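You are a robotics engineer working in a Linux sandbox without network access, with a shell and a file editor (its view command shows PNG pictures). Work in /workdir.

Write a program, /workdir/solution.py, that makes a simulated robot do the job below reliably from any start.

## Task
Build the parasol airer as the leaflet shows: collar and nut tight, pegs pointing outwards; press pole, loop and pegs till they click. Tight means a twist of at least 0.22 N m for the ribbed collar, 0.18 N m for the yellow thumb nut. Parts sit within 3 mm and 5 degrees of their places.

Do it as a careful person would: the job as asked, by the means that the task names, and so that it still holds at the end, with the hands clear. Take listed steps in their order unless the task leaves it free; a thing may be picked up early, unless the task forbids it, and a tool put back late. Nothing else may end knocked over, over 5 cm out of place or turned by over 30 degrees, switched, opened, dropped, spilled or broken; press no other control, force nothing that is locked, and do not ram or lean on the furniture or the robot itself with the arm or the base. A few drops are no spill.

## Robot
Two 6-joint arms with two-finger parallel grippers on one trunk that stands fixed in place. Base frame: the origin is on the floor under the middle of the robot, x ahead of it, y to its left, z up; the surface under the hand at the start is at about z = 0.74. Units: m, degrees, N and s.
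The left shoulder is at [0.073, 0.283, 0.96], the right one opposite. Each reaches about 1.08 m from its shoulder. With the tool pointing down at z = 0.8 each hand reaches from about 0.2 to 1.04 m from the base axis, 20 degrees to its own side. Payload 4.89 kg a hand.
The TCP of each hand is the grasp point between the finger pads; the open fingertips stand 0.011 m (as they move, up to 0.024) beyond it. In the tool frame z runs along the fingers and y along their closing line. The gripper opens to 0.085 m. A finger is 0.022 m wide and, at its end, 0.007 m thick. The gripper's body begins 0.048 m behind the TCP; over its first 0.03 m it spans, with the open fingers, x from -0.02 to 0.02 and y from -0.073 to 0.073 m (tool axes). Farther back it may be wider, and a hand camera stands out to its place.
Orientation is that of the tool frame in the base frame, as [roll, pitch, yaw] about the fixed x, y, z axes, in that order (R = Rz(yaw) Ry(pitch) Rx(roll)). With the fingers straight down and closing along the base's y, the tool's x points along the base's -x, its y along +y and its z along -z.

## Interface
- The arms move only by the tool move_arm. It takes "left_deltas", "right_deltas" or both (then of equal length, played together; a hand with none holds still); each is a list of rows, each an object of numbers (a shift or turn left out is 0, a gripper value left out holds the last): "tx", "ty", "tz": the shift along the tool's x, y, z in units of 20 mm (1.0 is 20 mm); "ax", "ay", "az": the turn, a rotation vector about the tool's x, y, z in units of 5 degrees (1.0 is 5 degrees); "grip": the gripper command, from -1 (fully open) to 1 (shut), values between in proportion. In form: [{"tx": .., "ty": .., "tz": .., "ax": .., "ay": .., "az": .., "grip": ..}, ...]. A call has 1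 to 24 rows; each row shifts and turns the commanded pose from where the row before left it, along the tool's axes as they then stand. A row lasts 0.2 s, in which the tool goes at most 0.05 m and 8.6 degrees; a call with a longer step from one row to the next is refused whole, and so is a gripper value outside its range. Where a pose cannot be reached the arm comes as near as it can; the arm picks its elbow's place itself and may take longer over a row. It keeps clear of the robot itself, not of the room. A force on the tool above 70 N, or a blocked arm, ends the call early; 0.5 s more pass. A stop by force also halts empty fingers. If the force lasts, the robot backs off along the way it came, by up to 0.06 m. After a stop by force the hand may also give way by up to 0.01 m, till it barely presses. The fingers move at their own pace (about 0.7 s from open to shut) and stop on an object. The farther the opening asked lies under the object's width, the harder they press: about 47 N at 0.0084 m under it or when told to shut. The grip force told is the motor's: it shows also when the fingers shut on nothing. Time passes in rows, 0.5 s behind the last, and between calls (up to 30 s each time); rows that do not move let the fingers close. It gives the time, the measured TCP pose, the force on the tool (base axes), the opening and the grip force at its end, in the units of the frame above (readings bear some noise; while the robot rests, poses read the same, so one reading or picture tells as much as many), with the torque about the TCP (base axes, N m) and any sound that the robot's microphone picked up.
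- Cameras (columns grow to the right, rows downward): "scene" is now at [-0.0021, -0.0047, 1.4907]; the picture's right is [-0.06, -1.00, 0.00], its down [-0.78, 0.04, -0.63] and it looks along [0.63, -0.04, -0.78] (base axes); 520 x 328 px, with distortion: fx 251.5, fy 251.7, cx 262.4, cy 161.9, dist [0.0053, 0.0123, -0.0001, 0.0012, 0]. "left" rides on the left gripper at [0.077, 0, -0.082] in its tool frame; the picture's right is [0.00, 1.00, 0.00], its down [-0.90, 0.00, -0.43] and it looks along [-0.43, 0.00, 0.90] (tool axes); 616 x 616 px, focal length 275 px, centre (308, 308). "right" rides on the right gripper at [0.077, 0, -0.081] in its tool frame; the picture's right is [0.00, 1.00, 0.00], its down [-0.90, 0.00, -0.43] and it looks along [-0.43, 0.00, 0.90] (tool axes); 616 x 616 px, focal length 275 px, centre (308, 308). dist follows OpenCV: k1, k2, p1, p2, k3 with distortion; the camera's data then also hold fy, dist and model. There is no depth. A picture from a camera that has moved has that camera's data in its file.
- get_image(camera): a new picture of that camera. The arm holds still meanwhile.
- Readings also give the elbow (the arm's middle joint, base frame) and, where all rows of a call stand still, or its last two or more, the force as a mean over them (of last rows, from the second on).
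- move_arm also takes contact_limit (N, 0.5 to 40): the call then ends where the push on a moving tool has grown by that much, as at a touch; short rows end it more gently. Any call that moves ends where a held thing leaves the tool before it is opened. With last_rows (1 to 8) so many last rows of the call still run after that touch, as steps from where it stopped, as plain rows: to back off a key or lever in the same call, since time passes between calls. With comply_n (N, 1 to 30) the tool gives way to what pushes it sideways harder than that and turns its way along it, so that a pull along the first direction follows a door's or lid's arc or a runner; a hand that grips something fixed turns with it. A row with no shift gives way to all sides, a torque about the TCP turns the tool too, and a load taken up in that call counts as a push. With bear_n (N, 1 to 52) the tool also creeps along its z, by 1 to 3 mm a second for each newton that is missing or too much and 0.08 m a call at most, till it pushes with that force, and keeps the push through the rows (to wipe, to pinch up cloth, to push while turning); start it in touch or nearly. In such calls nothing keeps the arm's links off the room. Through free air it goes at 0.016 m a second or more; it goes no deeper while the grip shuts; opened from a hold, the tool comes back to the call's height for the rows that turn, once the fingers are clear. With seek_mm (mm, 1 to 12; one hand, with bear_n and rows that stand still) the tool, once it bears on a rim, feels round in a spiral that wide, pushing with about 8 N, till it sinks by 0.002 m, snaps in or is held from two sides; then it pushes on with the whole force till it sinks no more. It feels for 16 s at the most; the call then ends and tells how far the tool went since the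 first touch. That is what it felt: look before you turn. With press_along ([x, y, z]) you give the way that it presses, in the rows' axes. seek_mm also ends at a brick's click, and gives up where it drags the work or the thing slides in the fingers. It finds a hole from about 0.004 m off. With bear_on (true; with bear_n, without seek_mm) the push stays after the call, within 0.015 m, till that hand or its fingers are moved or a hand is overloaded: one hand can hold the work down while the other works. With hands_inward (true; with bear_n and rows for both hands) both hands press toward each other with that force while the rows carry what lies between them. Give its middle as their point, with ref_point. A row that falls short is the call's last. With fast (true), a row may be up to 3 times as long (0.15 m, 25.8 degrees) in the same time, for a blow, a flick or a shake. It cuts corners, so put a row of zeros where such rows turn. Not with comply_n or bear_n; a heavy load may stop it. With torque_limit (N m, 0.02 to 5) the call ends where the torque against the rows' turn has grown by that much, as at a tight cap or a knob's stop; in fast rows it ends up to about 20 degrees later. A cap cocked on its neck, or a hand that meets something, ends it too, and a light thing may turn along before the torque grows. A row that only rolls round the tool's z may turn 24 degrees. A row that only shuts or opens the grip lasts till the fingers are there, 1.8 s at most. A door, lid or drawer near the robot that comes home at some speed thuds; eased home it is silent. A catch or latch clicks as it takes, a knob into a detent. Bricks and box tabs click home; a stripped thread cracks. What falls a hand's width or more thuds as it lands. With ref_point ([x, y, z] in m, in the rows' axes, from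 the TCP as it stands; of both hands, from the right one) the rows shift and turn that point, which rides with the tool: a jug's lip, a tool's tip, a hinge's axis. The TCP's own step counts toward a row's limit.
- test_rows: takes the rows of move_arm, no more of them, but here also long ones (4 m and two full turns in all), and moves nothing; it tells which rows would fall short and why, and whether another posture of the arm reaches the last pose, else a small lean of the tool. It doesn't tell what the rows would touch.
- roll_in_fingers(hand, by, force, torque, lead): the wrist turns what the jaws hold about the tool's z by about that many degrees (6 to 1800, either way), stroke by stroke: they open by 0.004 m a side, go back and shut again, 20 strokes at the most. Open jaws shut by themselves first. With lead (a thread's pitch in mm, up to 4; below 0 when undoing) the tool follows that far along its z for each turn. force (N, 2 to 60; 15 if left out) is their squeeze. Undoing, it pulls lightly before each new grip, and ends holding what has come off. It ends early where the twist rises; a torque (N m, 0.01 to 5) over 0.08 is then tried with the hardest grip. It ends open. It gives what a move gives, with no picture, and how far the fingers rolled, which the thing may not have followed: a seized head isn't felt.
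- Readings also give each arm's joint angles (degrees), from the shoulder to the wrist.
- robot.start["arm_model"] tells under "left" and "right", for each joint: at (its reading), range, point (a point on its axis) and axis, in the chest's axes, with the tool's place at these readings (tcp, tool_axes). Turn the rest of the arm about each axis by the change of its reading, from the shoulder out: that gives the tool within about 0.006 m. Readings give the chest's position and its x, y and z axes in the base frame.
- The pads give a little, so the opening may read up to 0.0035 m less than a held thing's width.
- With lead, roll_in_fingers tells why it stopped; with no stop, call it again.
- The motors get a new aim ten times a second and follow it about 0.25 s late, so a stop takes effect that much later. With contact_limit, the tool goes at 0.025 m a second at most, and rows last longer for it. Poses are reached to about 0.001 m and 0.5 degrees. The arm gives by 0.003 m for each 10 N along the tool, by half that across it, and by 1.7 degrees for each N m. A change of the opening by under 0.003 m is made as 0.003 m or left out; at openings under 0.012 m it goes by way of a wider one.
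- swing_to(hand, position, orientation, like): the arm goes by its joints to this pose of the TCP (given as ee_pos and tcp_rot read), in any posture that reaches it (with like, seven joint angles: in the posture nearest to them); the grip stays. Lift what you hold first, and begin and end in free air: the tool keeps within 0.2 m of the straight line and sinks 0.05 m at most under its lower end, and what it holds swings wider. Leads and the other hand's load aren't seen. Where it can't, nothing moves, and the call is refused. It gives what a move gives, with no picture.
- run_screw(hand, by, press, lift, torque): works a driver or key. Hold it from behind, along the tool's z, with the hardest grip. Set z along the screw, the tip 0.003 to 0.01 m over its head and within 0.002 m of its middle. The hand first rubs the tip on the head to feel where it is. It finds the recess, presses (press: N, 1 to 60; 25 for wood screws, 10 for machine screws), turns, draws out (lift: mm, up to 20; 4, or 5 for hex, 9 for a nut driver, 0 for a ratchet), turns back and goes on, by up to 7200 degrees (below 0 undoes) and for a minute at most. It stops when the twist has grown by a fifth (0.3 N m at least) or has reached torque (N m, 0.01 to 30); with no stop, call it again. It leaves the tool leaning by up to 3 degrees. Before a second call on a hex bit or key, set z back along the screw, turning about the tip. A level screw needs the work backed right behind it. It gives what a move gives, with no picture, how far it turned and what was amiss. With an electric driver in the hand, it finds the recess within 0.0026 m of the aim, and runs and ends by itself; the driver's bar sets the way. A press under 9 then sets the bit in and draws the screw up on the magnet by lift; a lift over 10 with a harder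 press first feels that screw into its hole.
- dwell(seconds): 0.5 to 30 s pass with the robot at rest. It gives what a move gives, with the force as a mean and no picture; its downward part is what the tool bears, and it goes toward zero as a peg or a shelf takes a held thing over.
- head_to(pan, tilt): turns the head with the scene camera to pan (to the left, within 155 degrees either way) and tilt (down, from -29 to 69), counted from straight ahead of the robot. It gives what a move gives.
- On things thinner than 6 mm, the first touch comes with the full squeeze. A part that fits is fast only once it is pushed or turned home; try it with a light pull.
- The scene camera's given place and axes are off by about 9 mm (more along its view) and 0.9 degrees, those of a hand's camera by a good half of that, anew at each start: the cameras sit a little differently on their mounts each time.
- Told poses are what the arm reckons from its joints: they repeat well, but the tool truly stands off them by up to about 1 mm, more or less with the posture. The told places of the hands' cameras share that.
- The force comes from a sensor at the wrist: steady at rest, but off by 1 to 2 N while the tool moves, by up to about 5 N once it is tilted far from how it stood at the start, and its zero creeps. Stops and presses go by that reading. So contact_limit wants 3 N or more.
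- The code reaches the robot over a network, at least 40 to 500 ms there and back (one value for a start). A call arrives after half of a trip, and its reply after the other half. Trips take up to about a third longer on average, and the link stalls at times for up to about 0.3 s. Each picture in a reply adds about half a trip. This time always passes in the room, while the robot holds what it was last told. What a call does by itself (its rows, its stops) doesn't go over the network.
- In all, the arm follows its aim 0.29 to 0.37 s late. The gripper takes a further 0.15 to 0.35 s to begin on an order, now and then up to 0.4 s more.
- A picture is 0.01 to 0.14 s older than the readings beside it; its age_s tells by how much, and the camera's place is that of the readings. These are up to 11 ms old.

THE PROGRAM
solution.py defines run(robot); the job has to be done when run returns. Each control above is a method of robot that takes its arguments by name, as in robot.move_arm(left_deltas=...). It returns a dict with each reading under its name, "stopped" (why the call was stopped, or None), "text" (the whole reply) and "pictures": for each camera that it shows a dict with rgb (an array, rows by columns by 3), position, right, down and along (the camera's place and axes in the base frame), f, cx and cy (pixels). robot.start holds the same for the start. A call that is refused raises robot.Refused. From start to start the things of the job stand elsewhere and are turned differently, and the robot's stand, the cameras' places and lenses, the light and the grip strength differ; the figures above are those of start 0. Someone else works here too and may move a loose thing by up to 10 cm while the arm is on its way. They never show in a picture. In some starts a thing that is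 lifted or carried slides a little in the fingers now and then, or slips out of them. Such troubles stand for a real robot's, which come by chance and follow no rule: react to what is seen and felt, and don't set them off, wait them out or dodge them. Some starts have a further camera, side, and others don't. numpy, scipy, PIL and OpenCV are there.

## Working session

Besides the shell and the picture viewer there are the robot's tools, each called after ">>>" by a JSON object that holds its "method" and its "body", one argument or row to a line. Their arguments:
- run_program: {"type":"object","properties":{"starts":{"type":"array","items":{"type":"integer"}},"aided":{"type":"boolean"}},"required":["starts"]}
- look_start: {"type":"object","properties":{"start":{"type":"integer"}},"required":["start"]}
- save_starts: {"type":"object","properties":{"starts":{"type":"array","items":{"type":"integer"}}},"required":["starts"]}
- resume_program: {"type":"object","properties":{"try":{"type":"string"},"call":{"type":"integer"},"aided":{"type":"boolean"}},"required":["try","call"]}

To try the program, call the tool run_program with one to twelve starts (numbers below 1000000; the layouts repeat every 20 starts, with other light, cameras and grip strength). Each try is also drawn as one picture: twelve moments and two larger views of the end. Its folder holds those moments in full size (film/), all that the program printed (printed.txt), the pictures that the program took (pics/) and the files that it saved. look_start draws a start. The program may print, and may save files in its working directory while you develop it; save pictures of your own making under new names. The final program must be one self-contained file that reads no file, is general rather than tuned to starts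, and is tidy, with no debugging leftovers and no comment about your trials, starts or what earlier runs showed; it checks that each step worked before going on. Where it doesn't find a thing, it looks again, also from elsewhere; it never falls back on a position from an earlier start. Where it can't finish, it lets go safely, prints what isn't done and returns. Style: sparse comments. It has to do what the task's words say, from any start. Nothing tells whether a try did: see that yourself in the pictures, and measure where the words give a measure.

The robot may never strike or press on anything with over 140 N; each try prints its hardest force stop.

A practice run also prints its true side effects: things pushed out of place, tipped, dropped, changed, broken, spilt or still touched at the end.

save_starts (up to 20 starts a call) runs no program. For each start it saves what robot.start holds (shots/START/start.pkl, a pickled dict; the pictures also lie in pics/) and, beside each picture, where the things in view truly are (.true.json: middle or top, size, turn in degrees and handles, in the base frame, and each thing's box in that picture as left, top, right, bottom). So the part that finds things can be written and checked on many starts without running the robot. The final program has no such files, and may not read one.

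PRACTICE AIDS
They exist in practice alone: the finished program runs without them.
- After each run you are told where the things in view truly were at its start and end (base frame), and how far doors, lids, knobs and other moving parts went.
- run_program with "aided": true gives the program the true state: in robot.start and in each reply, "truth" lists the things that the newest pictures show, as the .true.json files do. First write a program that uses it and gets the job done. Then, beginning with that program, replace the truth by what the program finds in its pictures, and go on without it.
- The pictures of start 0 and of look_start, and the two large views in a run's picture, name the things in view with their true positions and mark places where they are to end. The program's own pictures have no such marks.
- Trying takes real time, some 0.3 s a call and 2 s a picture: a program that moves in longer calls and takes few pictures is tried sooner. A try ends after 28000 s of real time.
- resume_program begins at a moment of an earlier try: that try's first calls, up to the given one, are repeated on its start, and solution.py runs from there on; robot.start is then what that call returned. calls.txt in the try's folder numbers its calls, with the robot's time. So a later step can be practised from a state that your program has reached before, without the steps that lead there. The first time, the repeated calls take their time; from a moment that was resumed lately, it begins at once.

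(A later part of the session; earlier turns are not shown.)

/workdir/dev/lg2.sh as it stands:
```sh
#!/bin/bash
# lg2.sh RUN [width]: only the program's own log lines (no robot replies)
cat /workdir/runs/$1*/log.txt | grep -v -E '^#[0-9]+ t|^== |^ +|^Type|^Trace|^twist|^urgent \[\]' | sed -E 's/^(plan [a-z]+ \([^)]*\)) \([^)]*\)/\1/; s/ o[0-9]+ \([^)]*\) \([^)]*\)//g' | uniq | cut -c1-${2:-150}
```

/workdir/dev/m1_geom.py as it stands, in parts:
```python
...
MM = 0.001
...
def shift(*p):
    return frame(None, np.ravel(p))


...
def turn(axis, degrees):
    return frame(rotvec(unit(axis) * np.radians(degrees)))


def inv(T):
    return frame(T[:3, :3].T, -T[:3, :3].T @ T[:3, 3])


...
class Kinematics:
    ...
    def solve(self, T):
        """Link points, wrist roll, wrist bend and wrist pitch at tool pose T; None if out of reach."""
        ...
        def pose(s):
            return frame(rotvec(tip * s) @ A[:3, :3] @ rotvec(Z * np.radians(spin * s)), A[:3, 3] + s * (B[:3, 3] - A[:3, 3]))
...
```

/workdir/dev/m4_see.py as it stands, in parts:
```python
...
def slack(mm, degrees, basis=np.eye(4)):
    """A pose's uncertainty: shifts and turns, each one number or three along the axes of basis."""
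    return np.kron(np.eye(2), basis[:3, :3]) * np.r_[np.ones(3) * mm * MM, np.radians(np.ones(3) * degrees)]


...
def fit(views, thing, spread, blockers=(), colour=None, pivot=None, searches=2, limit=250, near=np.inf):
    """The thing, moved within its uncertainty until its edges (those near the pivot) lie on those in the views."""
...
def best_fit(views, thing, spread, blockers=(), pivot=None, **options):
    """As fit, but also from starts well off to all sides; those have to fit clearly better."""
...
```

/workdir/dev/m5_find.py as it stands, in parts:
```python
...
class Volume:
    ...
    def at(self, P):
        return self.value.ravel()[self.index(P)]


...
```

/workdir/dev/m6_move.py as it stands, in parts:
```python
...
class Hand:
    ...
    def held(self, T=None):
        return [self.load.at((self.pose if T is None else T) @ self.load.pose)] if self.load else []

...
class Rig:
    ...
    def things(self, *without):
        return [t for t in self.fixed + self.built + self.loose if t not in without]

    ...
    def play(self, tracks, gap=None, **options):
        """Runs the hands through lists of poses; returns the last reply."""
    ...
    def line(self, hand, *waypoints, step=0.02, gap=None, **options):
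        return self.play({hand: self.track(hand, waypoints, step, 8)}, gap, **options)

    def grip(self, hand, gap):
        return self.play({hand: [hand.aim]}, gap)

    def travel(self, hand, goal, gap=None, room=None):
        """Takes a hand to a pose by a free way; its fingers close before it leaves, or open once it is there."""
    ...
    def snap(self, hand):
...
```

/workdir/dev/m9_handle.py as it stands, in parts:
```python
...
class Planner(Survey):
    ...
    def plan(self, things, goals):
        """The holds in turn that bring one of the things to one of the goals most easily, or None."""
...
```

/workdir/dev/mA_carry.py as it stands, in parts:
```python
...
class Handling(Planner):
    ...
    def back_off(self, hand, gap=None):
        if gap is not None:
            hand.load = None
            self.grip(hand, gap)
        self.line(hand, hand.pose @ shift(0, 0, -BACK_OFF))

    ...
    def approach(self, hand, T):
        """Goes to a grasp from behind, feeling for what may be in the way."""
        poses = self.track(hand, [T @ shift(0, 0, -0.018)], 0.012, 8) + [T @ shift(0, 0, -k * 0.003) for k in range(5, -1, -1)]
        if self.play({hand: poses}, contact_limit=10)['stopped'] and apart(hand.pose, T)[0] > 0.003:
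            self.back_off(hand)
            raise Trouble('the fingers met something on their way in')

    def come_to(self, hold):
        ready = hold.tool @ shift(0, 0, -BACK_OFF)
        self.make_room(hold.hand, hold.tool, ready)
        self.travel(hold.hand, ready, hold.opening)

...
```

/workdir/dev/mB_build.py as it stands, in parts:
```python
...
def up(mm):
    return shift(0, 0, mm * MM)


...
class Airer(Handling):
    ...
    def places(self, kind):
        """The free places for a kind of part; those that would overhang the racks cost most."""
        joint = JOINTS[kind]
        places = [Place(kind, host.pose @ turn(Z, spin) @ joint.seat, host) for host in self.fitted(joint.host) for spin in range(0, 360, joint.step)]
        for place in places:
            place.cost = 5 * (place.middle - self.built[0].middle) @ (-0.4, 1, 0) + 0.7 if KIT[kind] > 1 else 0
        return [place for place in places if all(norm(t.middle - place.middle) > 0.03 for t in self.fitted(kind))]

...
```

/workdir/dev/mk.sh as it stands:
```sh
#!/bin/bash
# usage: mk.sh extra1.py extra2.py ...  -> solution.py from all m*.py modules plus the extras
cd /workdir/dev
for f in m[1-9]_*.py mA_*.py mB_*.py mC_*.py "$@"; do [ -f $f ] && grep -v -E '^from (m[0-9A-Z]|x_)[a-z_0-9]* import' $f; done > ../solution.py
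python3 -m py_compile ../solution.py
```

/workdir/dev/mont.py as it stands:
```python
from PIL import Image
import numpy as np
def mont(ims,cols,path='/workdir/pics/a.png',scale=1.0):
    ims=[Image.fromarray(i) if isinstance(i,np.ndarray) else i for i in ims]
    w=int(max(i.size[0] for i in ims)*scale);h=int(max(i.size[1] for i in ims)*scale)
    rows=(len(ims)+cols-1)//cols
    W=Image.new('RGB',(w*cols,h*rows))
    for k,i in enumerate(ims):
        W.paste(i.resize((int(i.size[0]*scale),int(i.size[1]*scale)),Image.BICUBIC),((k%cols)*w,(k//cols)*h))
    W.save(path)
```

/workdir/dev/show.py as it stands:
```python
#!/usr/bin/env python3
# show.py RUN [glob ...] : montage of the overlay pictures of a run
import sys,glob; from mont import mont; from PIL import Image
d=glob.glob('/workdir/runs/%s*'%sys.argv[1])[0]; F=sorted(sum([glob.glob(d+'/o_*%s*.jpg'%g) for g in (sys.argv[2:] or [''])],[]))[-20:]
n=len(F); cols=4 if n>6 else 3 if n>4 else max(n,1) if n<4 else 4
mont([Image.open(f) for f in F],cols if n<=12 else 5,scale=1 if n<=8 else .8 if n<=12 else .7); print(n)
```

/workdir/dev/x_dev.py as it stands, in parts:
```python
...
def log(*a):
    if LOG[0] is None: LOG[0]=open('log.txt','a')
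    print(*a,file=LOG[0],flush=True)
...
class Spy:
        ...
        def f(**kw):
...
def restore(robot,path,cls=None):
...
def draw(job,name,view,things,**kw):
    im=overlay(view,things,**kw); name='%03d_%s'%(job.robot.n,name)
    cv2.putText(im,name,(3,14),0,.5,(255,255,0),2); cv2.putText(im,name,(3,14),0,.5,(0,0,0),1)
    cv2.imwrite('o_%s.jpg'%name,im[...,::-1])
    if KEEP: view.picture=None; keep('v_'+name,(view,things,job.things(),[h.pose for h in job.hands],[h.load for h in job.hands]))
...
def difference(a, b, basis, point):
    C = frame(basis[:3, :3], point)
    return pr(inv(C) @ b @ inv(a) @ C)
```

```bash
cd /workdir/dev; for s in 33 24 30 32; do echo "== $s"; ls -l --time-style=full-iso ../runs/024_start$s/log.txt | cut -c40-62; grep -n -E 'TROUBLE|^drag|REFUSED|no route' ../runs/024_start$s/log.txt | cut -c1-130; done; grep -E 'g(4[5-9]|5[0-7])\.[0-9]/' ../runs/024_start24/log.txt | grep -E ' n(1|7) ' | head -12 | cut -c1-170
```

```text
== 33
31 06:07:51.726911092 +
220:TROUBLE Trouble('the fingers did not close on the arm') 
244:drag arm (-77.9 138.5 5.6) (92.1 -1.3 84.7) (12.0 -20.8 0.0) left (-67.3 189.8 36.1) (-180.0 -0.0 180.0)
272:drag arm (-77.9 138.7 5.9) (92.2 -1.1 84.9) (12.0 -20.8 0.0) left (-67.3 189.8 36.3) (-180.0 -0.0 180.0)
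300:drag arm (-77.9 138.5 5.5) (91.7 -1.4 84.8) (12.0 -20.8 0.0) left (-67.3 189.8 36.2) (-180.0 -0.0 180.0)
328:drag arm (-77.6 138.4 5.1) (91.7 -1.2 84.9) (12.0 -20.8 0.0) left (-67.3 189.8 35.6) (-180.0 -0.0 180.0)
431:TROUBLE Trouble('the fingers met something on their way in') 
486:TROUBLE Trouble('the fingers did not close on the arm') 
511:TROUBLE Trouble('the fingers did not close on the arm') 
527:drag arm (-88.8 137.7 5.9) (96.7 -1.6 84.4) (12.0 -20.8 0.0) left (-66.1 194.0 37.2) (-180.0 -20.0 -150.0)
552:drag arm (-89.1 137.5 5.5) (93.0 -1.4 84.3) (12.0 -20.8 0.0) left (-66.1 194.0 36.7) (-180.0 -20.0 -150.0)
584:no route [array([0., 0.]), array([0.02, 0.02])] (589.3 91.6 777.7) (170.9 0.0 84.5) (631.5 222.2 893.0) (128.5 -20.0 -50.0)
585:TROUBLE Trouble('no free way for the left hand') 
588:no route [array([0., 0.]), array([0.02, 0.02])] (589.3 91.6 777.7) (170.9 0.0 84.5) (593.0 -296.7 810.4) (167.0 0.5 119.0)
589:TROUBLE Trouble('no free way for the left hand') 
591:no route [array([0., 0.]), array([0.02, 0.02])] (589.3 91.6 777.7) (170.9 0.0 84.5) (562.3 -337.8 810.4) (167.0 0.5 89.0)
592:TROUBLE Trouble('no free way for the left hand') 
594:no route [array([0., 0.]), array([0.02, 0.02])] (589.3 91.6 777.7) (170.9 0.0 84.5) (578.1 -223.1 810.4) (167.0 0.5 -61.0)
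595:TROUBLE Trouble('no free way for the left hand') 
597:no route [array([0., 0.]), array([0.02, 0.02])] (589.3 91.6 777.7) (170.9 0.0 84.5) (582.3 -337.8 810.4) (167.0 0.5 89.0)
598:TROUBLE Trouble('no free way for the left hand') 
600:no route [array([0., 0.]), array([0.01, 0.02])] (589.3 91.6 777.7) (170.9 0.0 84.5) (538.0 -183.1 810.4) (167.0 0.5 -61.0)
601:TROUBLE Trouble('no free way for the left hand') 
603:no route [array([0., 0.]), array([0.02, 0.02])] (589.3 91.6 777.7) (170.9 0.0 84.5) (558.1 -223.1 810.4) (167.0 0.5 -61.0)
604:TROUBLE Trouble('no free way for the left hand') 
606:no route [array([0., 0.]), array([0.02, 0.02])] (589.3 91.6 777.7) (170.9 0.0 84.5) (497.6 -226.6 810.4) (167.0 0.5 -1.0)
607:TROUBLE Trouble('no free way for the left hand') 
609:no route [array([0., 0.]), array([0.01, 0.02])] (589.3 91.6 777.7) (170.9 0.0 84.5) (575.9 -156.4 810.4) (167.0 0.5 -121.0)
610:TROUBLE Trouble('no free way for the left hand') 
612:no route [array([0., 0.]), array([0.02, 0.02])] (589.3 91.6 777.7) (170.9 0.0 84.5) (593.0 -296.7 810.4) (167.0 0.5 119.0)
613:TROUBLE Trouble('no free way for the left hand') 
614:no route [array([0., 0.]), array([0.02, 0.02])] (589.3 91.6 777.7) (170.9 0.0 84.5) (517.6 -226.6 810.4) (167.0 0.5 -1.0)
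615:no route [array([0., 0.]), array([0.02, 0.02])] (589.3 91.6 777.7) (170.9 0.0 84.5) (585.1 380.1 1018.8) (180.0 0.0 180.0)
== 24
31 06:00:22.438894671 +
42:TROUBLE Trouble('the gasket is not held as it was') 
80:TROUBLE Trouble('the gasket slipped in the fingers') 
131:TROUBLE Trouble('the gasket does not lie on the dish') 
214:TROUBLE Trouble('the gasket does not lie on the dish') 
297:TROUBLE Trouble('the gasket does not lie on the dish') 
379:TROUBLE Trouble('the gasket does not lie on the dish') 
417:TROUBLE Trouble('the gasket is not where it was') 
472:TROUBLE Trouble('the gasket is not where it was') 
558:TROUBLE Trouble('the gasket does not lie on the dish') 
641:TROUBLE Trouble('the gasket does not lie on the dish') 
709:TROUBLE Trouble('the gasket is not held as it was') 
746:TROUBLE Trouble('the gasket slipped in the fingers') 
== 30
-31 07:27:18.619937940 
64:TROUBLE Trouble('the gasket slipped in the fingers') 
133:TROUBLE Trouble('the gasket slipped in the fingers') 
169:TROUBLE Trouble('the gasket slipped in the fingers') 
207:TROUBLE Trouble('the gasket is not held as it was') 
913:TROUBLE Trouble('the peg did not stay in its place') 
1041:TROUBLE Trouble('the right hand did not arrive') 
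1094:TROUBLE Trouble('the peg is caught on something') 
1119:TROUBLE Trouble('the peg is caught on something') 
1162:TROUBLE Trouble('the left hand did not arrive') 
1167:TROUBLE Trouble('the left hand did not arrive') 
1255:TROUBLE Trouble('the peg is not where it was') 
1281:TROUBLE Trouble('the peg is caught on something') 
1305:TROUBLE Trouble('the peg is caught on something') 
1344:TROUBLE Trouble('the peg is caught on something') 
1367:TROUBLE Trouble('the peg is caught on something') 
1390:TROUBLE Trouble('the peg is caught on something') 
== 32
31 06:45:59.014994690 +
487:TROUBLE Trouble('the left hand did not arrive') 
#40 t84 n1  R p(-100.7 -345.4 31.4) e(-0.2 -0.2 0.6) 0.1 F(-1 0 0) M(-0.07 -0.08 0.00) g56.8/2 
#41 t86 n7 contact_limit=15 R p(-100.5 -345.7 63.4) e(-0.0 -0.5 0.6) 0.1 F(-0 0 -1) M(-0.08 -0.06 -0.01) g55.9/0 
#76 t149 n7 contact_limit=15 R p(-100.7 -345.4 44.6) e(-0.1 0.3 -18.2) 0.3 F(-0 0 -0) M(-0.03 -0.05 -0.01) g55.9/0 row 3 (right hand): the held thing left the tool; the c
#107 t203 n1  R p(-101.2 -345.5 30.8) e(-0.4 0.2 -0.0) 0.3 F(-1 0 -0) M(-0.09 -0.13 0.00) g57.1/4 
#108 t205 n7 contact_limit=15 R p(-100.8 -345.5 62.8) e(-0.0 0.2 -0.0) 0.3 F(-0 0 -0) M(-0.04 -0.09 -0.01) g55.9/0 
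#116 t216 n1  R p(2.1 -1.1 122.9) e(-0.3 -0.2 0.1) 0.0 F(-1 0 -1) M(-0.09 -0.09 -0.02) g46.1/0 
#121 t228 n7  R p(-0.6 0.3 81.3) e(-0.1 0.0 -0.6) 0.2 F(-1 0 -0) M(-0.07 -0.17 -0.01) g46.1/0 
#173 t318 n1  R p(-100.2 -345.5 31.3) e(0.4 0.4 0.5) 0.3 F(-1 1 1) M(-0.16 -0.18 0.01) g56.8/2 
#174 t320 n7 contact_limit=15 R p(-100.3 -345.4 63.4) e(0.3 0.5 0.6) 0.3 F(-1 1 -1) M(-0.13 -0.11 -0.01) g55.9/0 
#182 t332 n1  R p(3.4 -0.5 123.9) e(-0.3 -0.2 -0.0) 0.0 F(-1 1 -0) M(-0.12 -0.09 0.01) g46.1/0 
#187 t344 n7  R p(-0.4 0.1 81.4) e(0.1 -0.4 -0.5) 0.2 F(-0 1 -1) M(-0.11 -0.06 -0.01) g46.1/0 
#239 t434 n1  R p(-100.9 -344.9 31.8) e(-0.3 0.6 1.0) 0.2 F(-1 1 0) M(-0.10 -0.10 -0.01) g56.8/1 
```

```bash
cd /workdir/dev; ls ../runs/01[0234]*/ | grep -v -E 'pkl|calls|printed|^$' | tr '\n' ' '; ls ../runs/024_start24/ck*| head -3; grep -E 'gasket' ../runs/024_start30/log.txt | grep -E '^(pre|held|TROUBLE)' | cut -c1-100;  grep -E 'g(5[0-7])\.[0-9]/' ../runs/024_start30/log.txt | grep -E ' n(1|7) ' | head -12 | cut -c1-150; python3 - <<'E'
from mont import mont; from PIL import Image; import glob
F=sorted(glob.glob('/workdir/runs/01[0234]*/o_*.jpg'))
F=[f for f in F if 'gask' in f or 'held' in f][:10]+sorted(glob.glob('/workdir/runs/024_start24/o_*gasket*.jpg'))[:5]
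print([f.split('runs/')[1] for f in F])
mont([Image.open(f).resize((440,440)) for f in F],5,scale=.65)
E
```

```text
../runs/010_start9/: film film.png log.txt o_021_pre_dish.jpg o_026_hover_dish.jpg o_031_after_dish.jpg o_033_pre_gasket.jpg o_038_hover_gasket.jpg o_043_after_gasket.jpg o_045_pre_collar.jpg o_050_hover_collar.jpg o_056_after_collar.jpg pics solution.py ../runs/012_start9/: film film.png log.txt o_034_pre_gasket.jpg pics solution.py ../runs/013_start9/: film film.png log.txt o_036_grip.jpg o_040_z6.jpg o_042_lost.jpg o_048_grip.jpg o_052_z6.jpg o_056_z40.jpg pics solution.py ../runs/014_start9/: film film.png log.txt o_034_pre_gasket.jpg o_039_hover_gasket.jpg o_044_after_gasket.jpg o_046_pre_collar.jpg o_051_hover_collar.jpg o_057_after_collar.jpg o_060_pre_pole.jpg o_065_hover_pole.jpg o_072_after_pole.jpg pics solution.py ../runs/024_start24/ck_018.pkl
../runs/024_start24/ck_035.pkl
../runs/024_start24/ck_045.pkl
pre gasket (-1.2 -0.1 -0.0) (0.1 -0.1 0.0) 0.57 169
TROUBLE Trouble('the gasket slipped in the fingers') 
pre gasket (-0.1 0.2 -0.1) (0.3 0.1 0.0) 0.64 150
TROUBLE Trouble('the gasket slipped in the fingers') 
pre gasket (0.1 -0.6 0.0) (0.0 0.1 -0.0) 0.58 174
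TROUBLE Trouble('the gasket slipped in the fingers') 
pre gasket (0.1 -0.3 0.1) (0.7 0.1 0.0) 0.60 173
held gasket (-3.0 0.1 -1.1) (-0.0 -1.9 3.0) 0.20 155
TROUBLE Trouble('the gasket is not held as it was') 
pre gasket (-0.1 -0.3 0.0) (0.2 0.1 -0.0) 0.62 173
held gasket (0.6 0.0 -0.0) (-0.5 -1.4 -0.0) 0.55 153
#55 t138 n1  R p(-100.9 -341.8 31.5) e(-0.4 0.7 0.7) 0.3 F(-0 0 1) M(-0.02 -0.01 0.03) g57.5/5 
#56 t139 n7 contact_limit=15 R p(-101.0 -341.7 47.6) e(-0.5 0.8 -15.2) 0.3 F(-0 0 -0) M(-0.02 -0.06 0.02) g56.1/0 row 3 (right hand): the held thing l
#110 t246 n7 contact_limit=15 R p(-101.0 -340.6 44.0) e(0.2 0.8 -18.8) 0.2 F(-0 -0 -0) M(0.01 -0.02 0.01) g56.1/0 row 3 (right hand): the held thing l
#142 t308 n7 contact_limit=15 R p(-100.1 -341.5 49.0) e(0.1 0.5 -13.9) 0.3 F(-0 -0 0) M(0.00 -0.03 0.01) g56.1/0 row 4 (right hand): the held thing le
#173 t366 n1  R p(-99.6 -341.0 30.9) e(0.1 0.9 -0.1) 0.3 F(-0 0 1) M(-0.04 -0.05 0.04) g56.5/1 
#174 t369 n7 contact_limit=15 R p(-100.1 -340.9 63.4) e(-0.4 1.0 0.4) 0.3 F(-0 0 -0) M(-0.04 -0.03 0.02) g56.1/0 
#210 t440 n1  R p(-99.6 -341.5 31.0) e(-0.0 0.6 0.1) 0.3 F(-0 0 0) M(-0.02 -0.07 0.03) g56.5/1 
#211 t442 n7 contact_limit=15 R p(-100.0 -341.4 62.4) e(-0.4 0.7 -0.5) 0.3 F(-0 -0 -0) M(0.04 -0.05 0.03) g56.5/1 
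#232 t490 n1  R p(-94.6 -252.3 22.8) e(0.5 0.0 0.4) 0.3 F(-0 -0 0) M(0.02 -0.02 0.04) g57.5/46 
#233 t492 n7 contact_limit=15 R p(-95.0 -252.3 54.8) e(0.1 0.0 0.4) 0.3 F(-0 0 -1) M(-0.05 -0.06 0.03) g57.5/46 
#288 t684 n1  R p(-3.7 -147.9 26.9) e(0.7 -1.4 -1.1) 0.3 F(-0 -0 0) M(0.02 -0.06 0.03) g56.7/46 
#289 t686 n7 contact_limit=15 R p(-4.0 -148.0 58.7) e(0.4 -1.5 -1.3) 0.3 F(-0 -0 -1) M(0.01 -0.08 0.02) g56.7/47 
['010_start9/o_033_pre_gasket.jpg', '010_start9/o_038_hover_gasket.jpg', '010_start9/o_043_after_gasket.jpg', '012_start9/o_034_pre_gasket.jpg', '014_start9/o_034_pre_gasket.jpg', '014_start9/o_039_hover_gasket.jpg', '014_start9/o_044_after_gasket.jpg', '024_start24/o_038_pre_gasket.jpg', '024_start24/o_045_held_gasket.jpg', '024_start24/o_073_pre_gasket.jpg', '024_start24/o_105_pre_gasket.jpg', '024_start24/o_112_held_gasket.jpg']
```

View /workdir/pics/a.png

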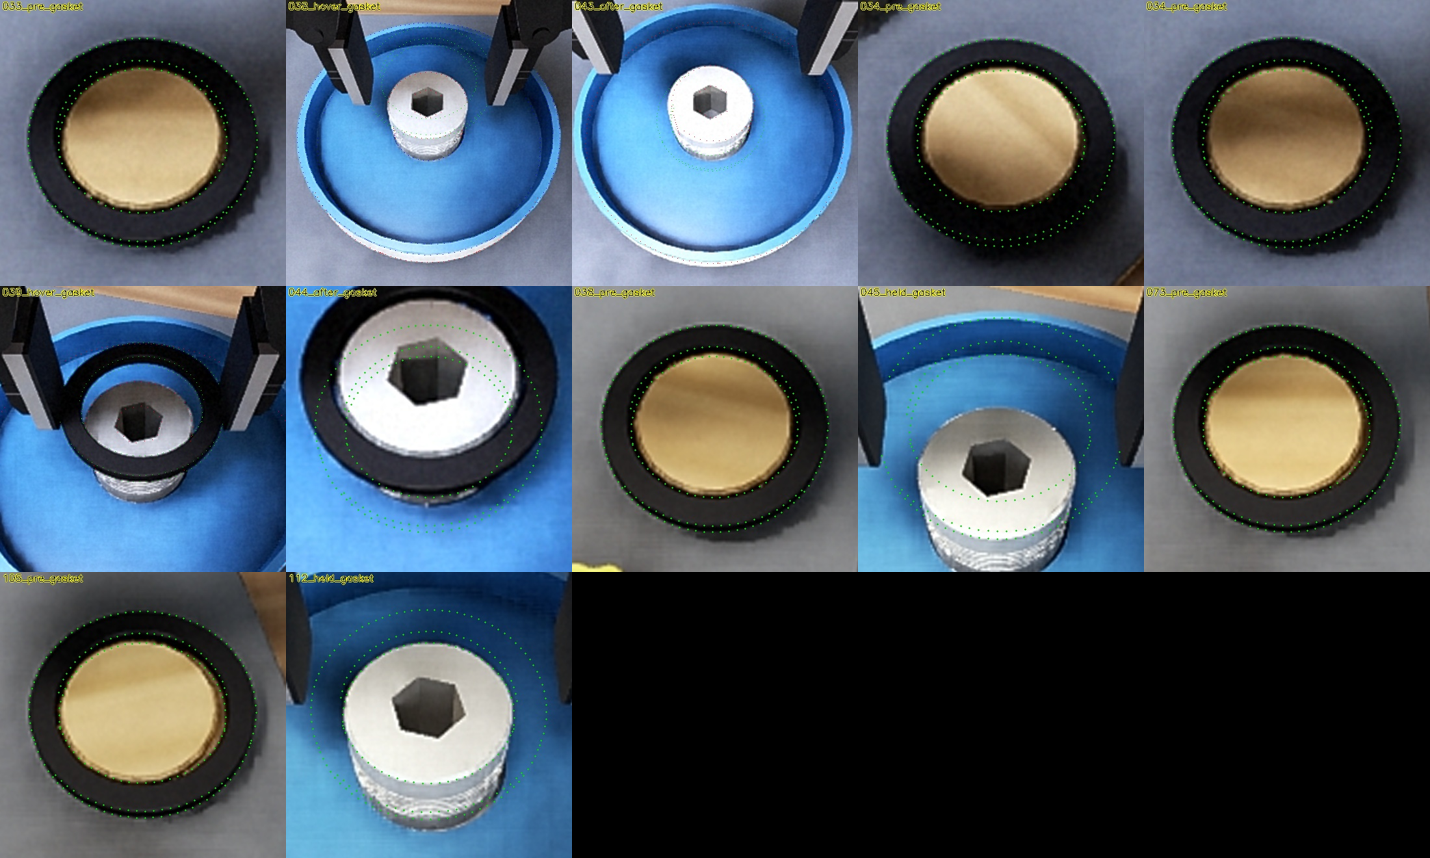

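```bash
cd /workdir/dev; cat > e5.py <<'E'
@guarded
def run(robot):
    job=restore(robot,'/workdir/runs/024_start24/ck_035.pkl',Job)
    thing=next(t for t in job.loose if t.kind=='gasket'); hold=job.plan([thing],job.places('gasket'))[0]; hand=hold.hand
    job.come_to(hold)
    for ask,off,twist,dz in ((56,0,50,0),(55,0,50,0),(56,1.3,50,0),(55,1.3,50,0),(54,-1.3,50,0),(55,-1.3,50,0),(55,0,0,0),(55,0,0,-2)):
        job.travel(hand,hold.tool@shift(0,0,-.05),hold.opening)
        view=job.snap(hand); seen=fit([view],thing,slack((1.5,1.5,.3),(1,1,3)),job.things(thing))
        T=shift((seen.middle-thing.middle)*(1,1,0))@up(dz)@hold.tool
        job.approach(hand,T@shift(0,off*MM,0)); G=hand.aim
        job.grip(hand,ask*MM); g0=(hand.gap,hand.squeeze)
        sign=1 if hand.arm.solve(G)['roll']>0 else -1
        job.play({hand:[up(7*k/7)@G@turn(Z,sign*twist*k/7) for k in range(1,8)]})
        job.line(hand,up(25)@hand.aim,step=.008)
        view=job.snap(hand); held=thing.at(hand.pose@inv(hold.grasp.pose)); s=best_fit([view],held,slack(1.5,3),[])
        log('TRY',ask,off,twist,dz,'grip %.1f/%.0f lifted %.1f/%.0f'%(g0[0]*1000,g0[1],hand.gap*1000,hand.squeeze),'support %.2f'%s.support,difference(held.pose,s.pose,hand.pose,held.middle))
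        draw(job,'try',view,[s],box=(308,330,150))
        job.line(hand,T@turn(Z,sign*twist)@shift(0,0,-.001),step=.006); job.back_off(hand,hold.opening)
E
./mk.sh x_dev.py e5.py
```

```text
(no output)
```

>>> {"method": "resume_program", "body": {
  "try": "024_start24",
  "call": 35
}}

```text
start 24: the program ran to its end; ended at 213 s after 86 calls; force stops 0; side effects: none; picture: runs/025_start24/film.png
truly, at the start (base frame, m): drip dish middle [0.77, -0.385, 0.758], turned -90.0 degrees; dish gasket middle [0.635, -0.435, 0.761], turned -90.0 degrees; slotted hub middle [0.575, -0.255, 0.76], turned -90.0 degrees; airer arm middle [0.775, 0.272, 0.77], turned 0.0 degrees; airer arm middle [0.775, 0.235, 0.77], turned 0.0 degrees; airer arm middle [0.775, 0.198, 0.77], turned 0.0 degrees; airer arm middle [0.775, 0.161, 0.77], turned 0.0 degrees; airer arm middle [0.566, 0.151, 0.755], turned 109.0 degrees; airer arm middle [0.775, 0.087, 0.77], turned 0.0 degrees; clamp disc middle [0.567, -0.34, 0.761], turned -90.0 degrees; ribbed collar middle [0.695, -0.231, 0.757], turned 15.0 degrees; six-sided pole middle [0.57, -0.093, 0.769], turned 97.0 degrees; clip-on peg middle [0.672, 0.196, 0.754], turned 48.0 degrees; clip-on peg middle [0.627, 0.236, 0.795], turned -180.0 degrees; clip-on peg middle [0.678, 0.27, 0.756], turned -164.0 degrees; clip-on peg middle [0.602, 0.128, 0.757], turned -26.0 degrees
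truly, at the end (base frame, m): drip dish middle [0.734, -0.091, 0.776], turned -97.0 degrees; dish gasket middle [0.637, -0.425, 0.761], turned 146.0 degrees; slotted hub middle [0.575, -0.255, 0.76], turned -90.0 degrees; airer arm middle [0.775, 0.272, 0.77], turned 0.0 degrees; airer arm middle [0.775, 0.235, 0.77], turned 0.0 degrees; airer arm middle [0.775, 0.198, 0.77], turned 0.0 degrees; airer arm middle [0.775, 0.161, 0.77], turned 0.0 degrees; airer arm middle [0.566, 0.151, 0.755], turned 109.0 degrees; airer arm middle [0.775, 0.087, 0.77], turned 0.0 degrees; clamp disc middle [0.567, -0.34, 0.761], turned -90.0 degrees; ribbed collar middle [0.695, -0.231, 0.757], turned 15.0 degrees; six-sided pole middle [0.57, -0.093, 0.769], turned 97.0 degrees; clip-on peg middle [0.672, 0.196, 0.754], turned 47.0 degrees; clip-on peg middle [0.627, 0.236, 0.795], turned -180.0 degrees; clip-on peg middle [0.678, 0.27, 0.756], turned -164.0 degrees; clip-on peg middle [0.602, 0.128, 0.757], turned -26.0 degrees
```

```bash
cd /workdir/dev; grep -E '^TRY|Error|Trouble' ../runs/025*/log.txt; python3 show.py 025 try
```

```text
TRY 56 0 50 0 grip 56.8/2 lifted 55.9/0 support 0.13 (3.2 1.4 2.4) (3.3 4.4 0.1)
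TRY 55 0 50 0 grip 57.1/5 lifted 55.3/0 support 0.14 (3.4 -2.1 -0.0) (1.2 -1.5 -0.1)
TRY 56 1.3 50 0 grip 58.0/4 lifted 57.1/0 support 0.13 (2.0 -0.4 2.0) (-6.6 2.6 -0.2)
TRY 55 1.3 50 0 grip 57.6/6 lifted 55.6/0 support 0.13 (2.7 -2.1 -1.2) (2.1 -2.7 -0.1)
TRY 54 -1.3 50 0 grip 56.8/8 lifted 54.1/0 support 0.13 (3.8 3.0 0.5) (-0.2 -2.5 -0.4)
TRY 55 -1.3 50 0 grip 54.7/0 lifted 54.7/0 support 0.12 (3.6 -2.0 1.6) (-1.9 0.4 0.1)
TRY 55 0 0 0 grip 54.7/0 lifted 54.7/0 support 0.08 (2.1 2.3 1.4) (6.7 0.4 -0.1)
TRY 55 0 0 -2 grip 55.3/2 lifted 54.7/0 support 0.09 (1.9 2.3 1.1) (0.8 -1.9 -0.5)
8
```

View /workdir/pics/a.png

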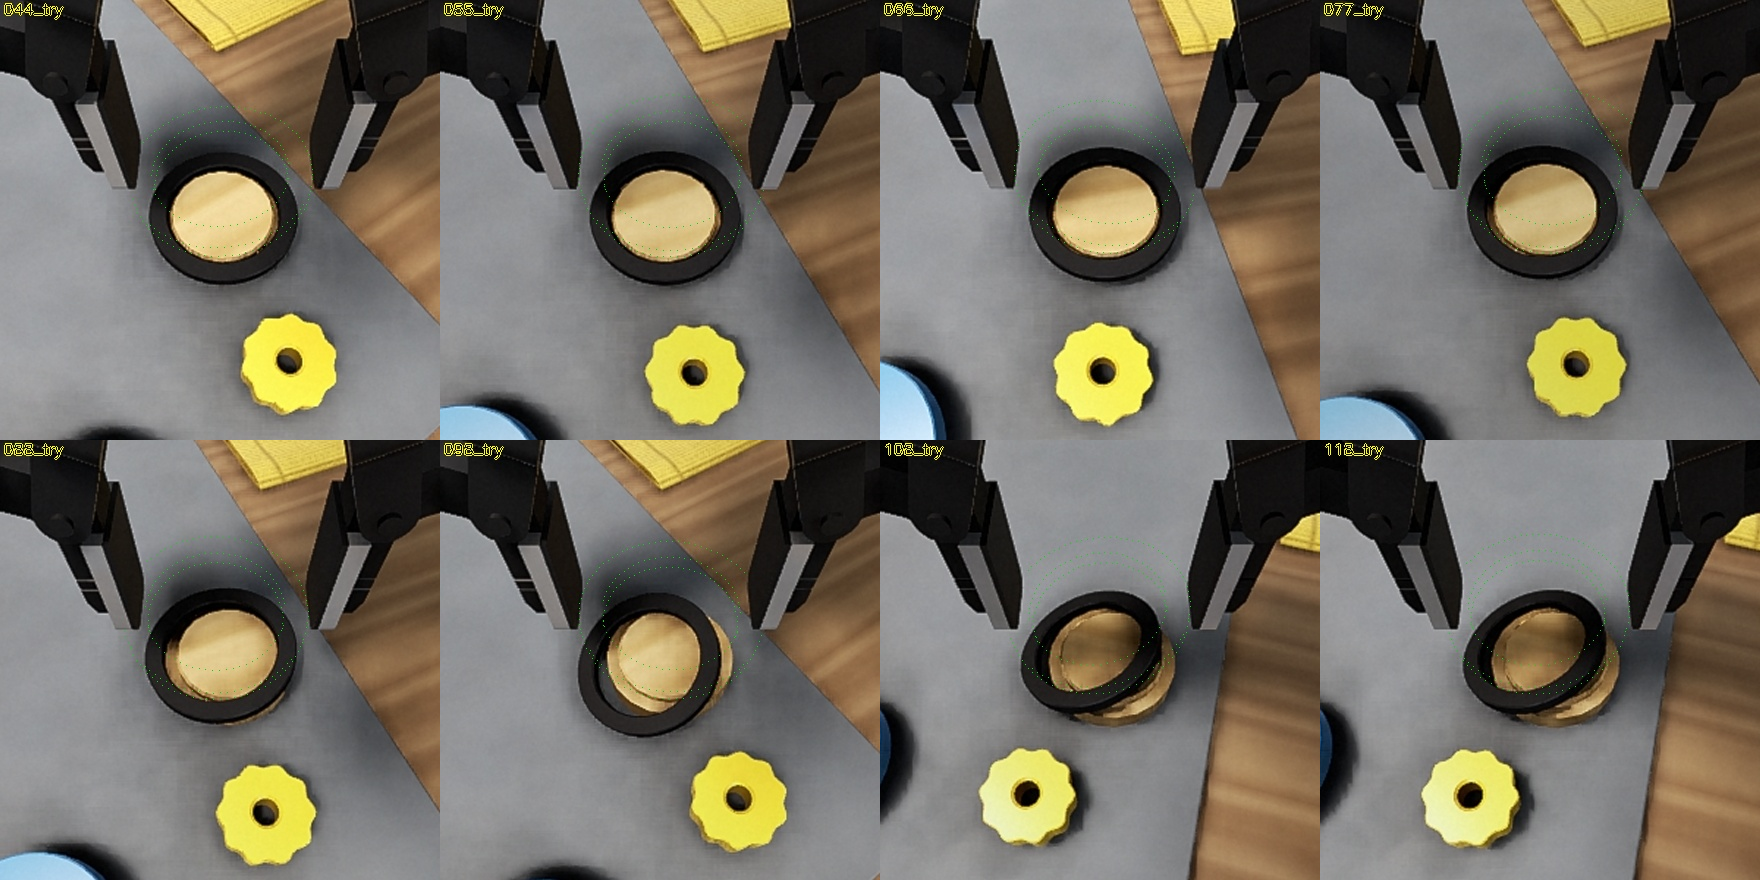

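```bash
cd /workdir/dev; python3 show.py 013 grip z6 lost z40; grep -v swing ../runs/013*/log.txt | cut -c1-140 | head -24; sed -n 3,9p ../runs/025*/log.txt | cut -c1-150
```

```text
6
#32 t40 n7  R p(-100.3 -344.1 67.3) e(-0.2 -0.2 -0.4) 0.2 F(1 0 0) M(-0.07 0.10 -0.01) g72.5/0 
#33 t42 n5  R p(-100.9 -343.7 28.0) e(-0.8 0.2 0.3) 0.2 F(0 0 0) M(-0.03 0.02 -0.01) g72.5/0 
#34 t43 n1  R p(-101.0 -343.7 28.3) e(-0.9 0.2 0.6) 0.2 F(-0 0 0) M(-0.04 0.03 0.00) g58.0/20 
#35 t45 dwell seconds=1 
#37 t46 n1  R p(-100.8 -343.8 29.4) e(-0.7 0.1 -0.3) 0.2 F(1 0 -0) M(-0.02 0.08 -0.01) g58.0/20 
#38 t47 n1  R p(-100.8 -343.8 31.4) e(-0.7 0.1 -0.3) 0.2 F(1 -0 -2) M(0.10 0.03 -0.03) g53.1/5 
#39 t48 n1  R p(-100.8 -343.8 31.9) e(-0.7 0.1 -1.8) 0.2 F(1 -0 -5) M(0.09 0.02 -0.04) g53.1/5 
#41 t49 n2  R p(-100.6 -343.8 35.6) e(-0.5 0.1 -2.1) 0.2 F(0 -0 0) M(0.05 0.06 -0.02) g52.0/1 stopped in row 1 (right hand): the held thing 
the part slipped out of the fingers
#43 t51 n1  R p(-100.6 -343.8 35.6) e(-0.5 0.1 -2.1) 0.2 F(0 -0 0) M(0.06 0.02 -0.02) g71.5/0 
#44 t52 n2  R p(-100.6 -343.8 63.7) e(-0.5 0.1 -2.0) 0.2 F(1 0 -1) M(-0.02 0.12 -0.02) g71.5/0 
#45 t54 n5  R p(-100.5 -343.9 24.0) e(-0.4 -0.0 -1.7) 0.2 F(0 -0 0) M(0.02 0.04 0.00) g71.5/0 
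#46 t56 n1  R p(-100.6 -343.9 24.2) e(-0.5 -0.0 -1.5) 0.2 F(0 -0 0) M(0.03 0.08 0.00) g58.0/37 
#47 t58 dwell seconds=1 
#49 t59 n1  R p(-100.7 -343.9 25.8) e(-0.6 -0.0 -1.9) 0.2 F(1 -0 -2) M(0.01 0.09 0.01) g55.7/24 
#50 t61 n1  R p(-100.8 -343.7 27.3) e(-0.7 0.2 -2.4) 0.5 F(0 1 0) M(-0.07 0.11 0.19) g49.9/37 
#51 t62 n1  R p(-100.8 -343.8 27.4) e(-0.7 0.1 -4.3) 0.3 F(0 0 -5) M(-0.37 0.06 -0.25) g49.9/37 
#53 t63 n2  R p(-100.3 -344.0 31.8) e(-0.2 -0.1 -3.9) 0.3 F(-1 2 -19) M(-0.45 0.10 0.18) g49.9/36 
#54 t65 n3  R p(-99.2 -343.3 47.1) e(0.9 0.6 1.4) 0.8 F(1 7 -19) M(-0.51 0.10 0.01) g49.9/37 
#55 t66 n4  R p(-99.4 -342.1 68.3) e(0.7 1.8 2.6) 0.7 F(3 10 -21) M(-0.44 0.04 0.02) g49.9/37 
#57 t69 n11  R p(-100.0 -343.6 38.9) e(0.1 0.3 12.2) 0.2 F(-6 0 28) M(0.02 0.27 0.02) g28.3/34 
#58 t72 n1  R p(-100.2 -343.5 38.9) e(-0.2 0.1 0.0) 0.0 F(0 -0 0) M(0.04 0.05 0.01) g72.5/0 
#38 t79 n1  R p(-99.8 -344.2 81.4) e(-0.1 -0.0 0.5) 0.3 F(-1 1 -0) M(-0.16 -0.13 -0.01) g74.0/0 
#40 t82 n12 contact_limit=10 R p(-100.6 -345.4 31.5) e(0.1 -0.4 0.6) 0.3 F(-0 1 0) M(-0.10 -0.07 0.00) g74.0/0 
#41 t84 n1  R p(-100.6 -345.4 31.5) e(0.1 -0.4 0.6) 0.3 F(-1 0 0) M(-0.04 -0.11 0.00) g56.8/2 
#42 t86 n7  R p(-100.8 -345.5 38.0) e(-0.1 -0.5 0.1) 0.3 F(-0 0 -1) M(-0.05 -0.07 -0.01) g55.9/0 
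#43 t88 n6  R p(-100.8 -345.4 63.2) e(-0.1 -0.4 0.3) 0.3 F(-0 0 -1) M(-0.07 -0.04 -0.01) g55.9/0 
TRY 56 0 50 0 grip 56.8/2 lifted 55.9/0 support 0.13 (3.2 1.4 2.4) (3.3 4.4 0.1)
#45 t91 n8  R p(-100.1 -344.8 33.2) e(0.6 0.2 1.3) 0.2 F(0 2 2) M(-0.04 -0.16 0.01) g56.4/1 
```

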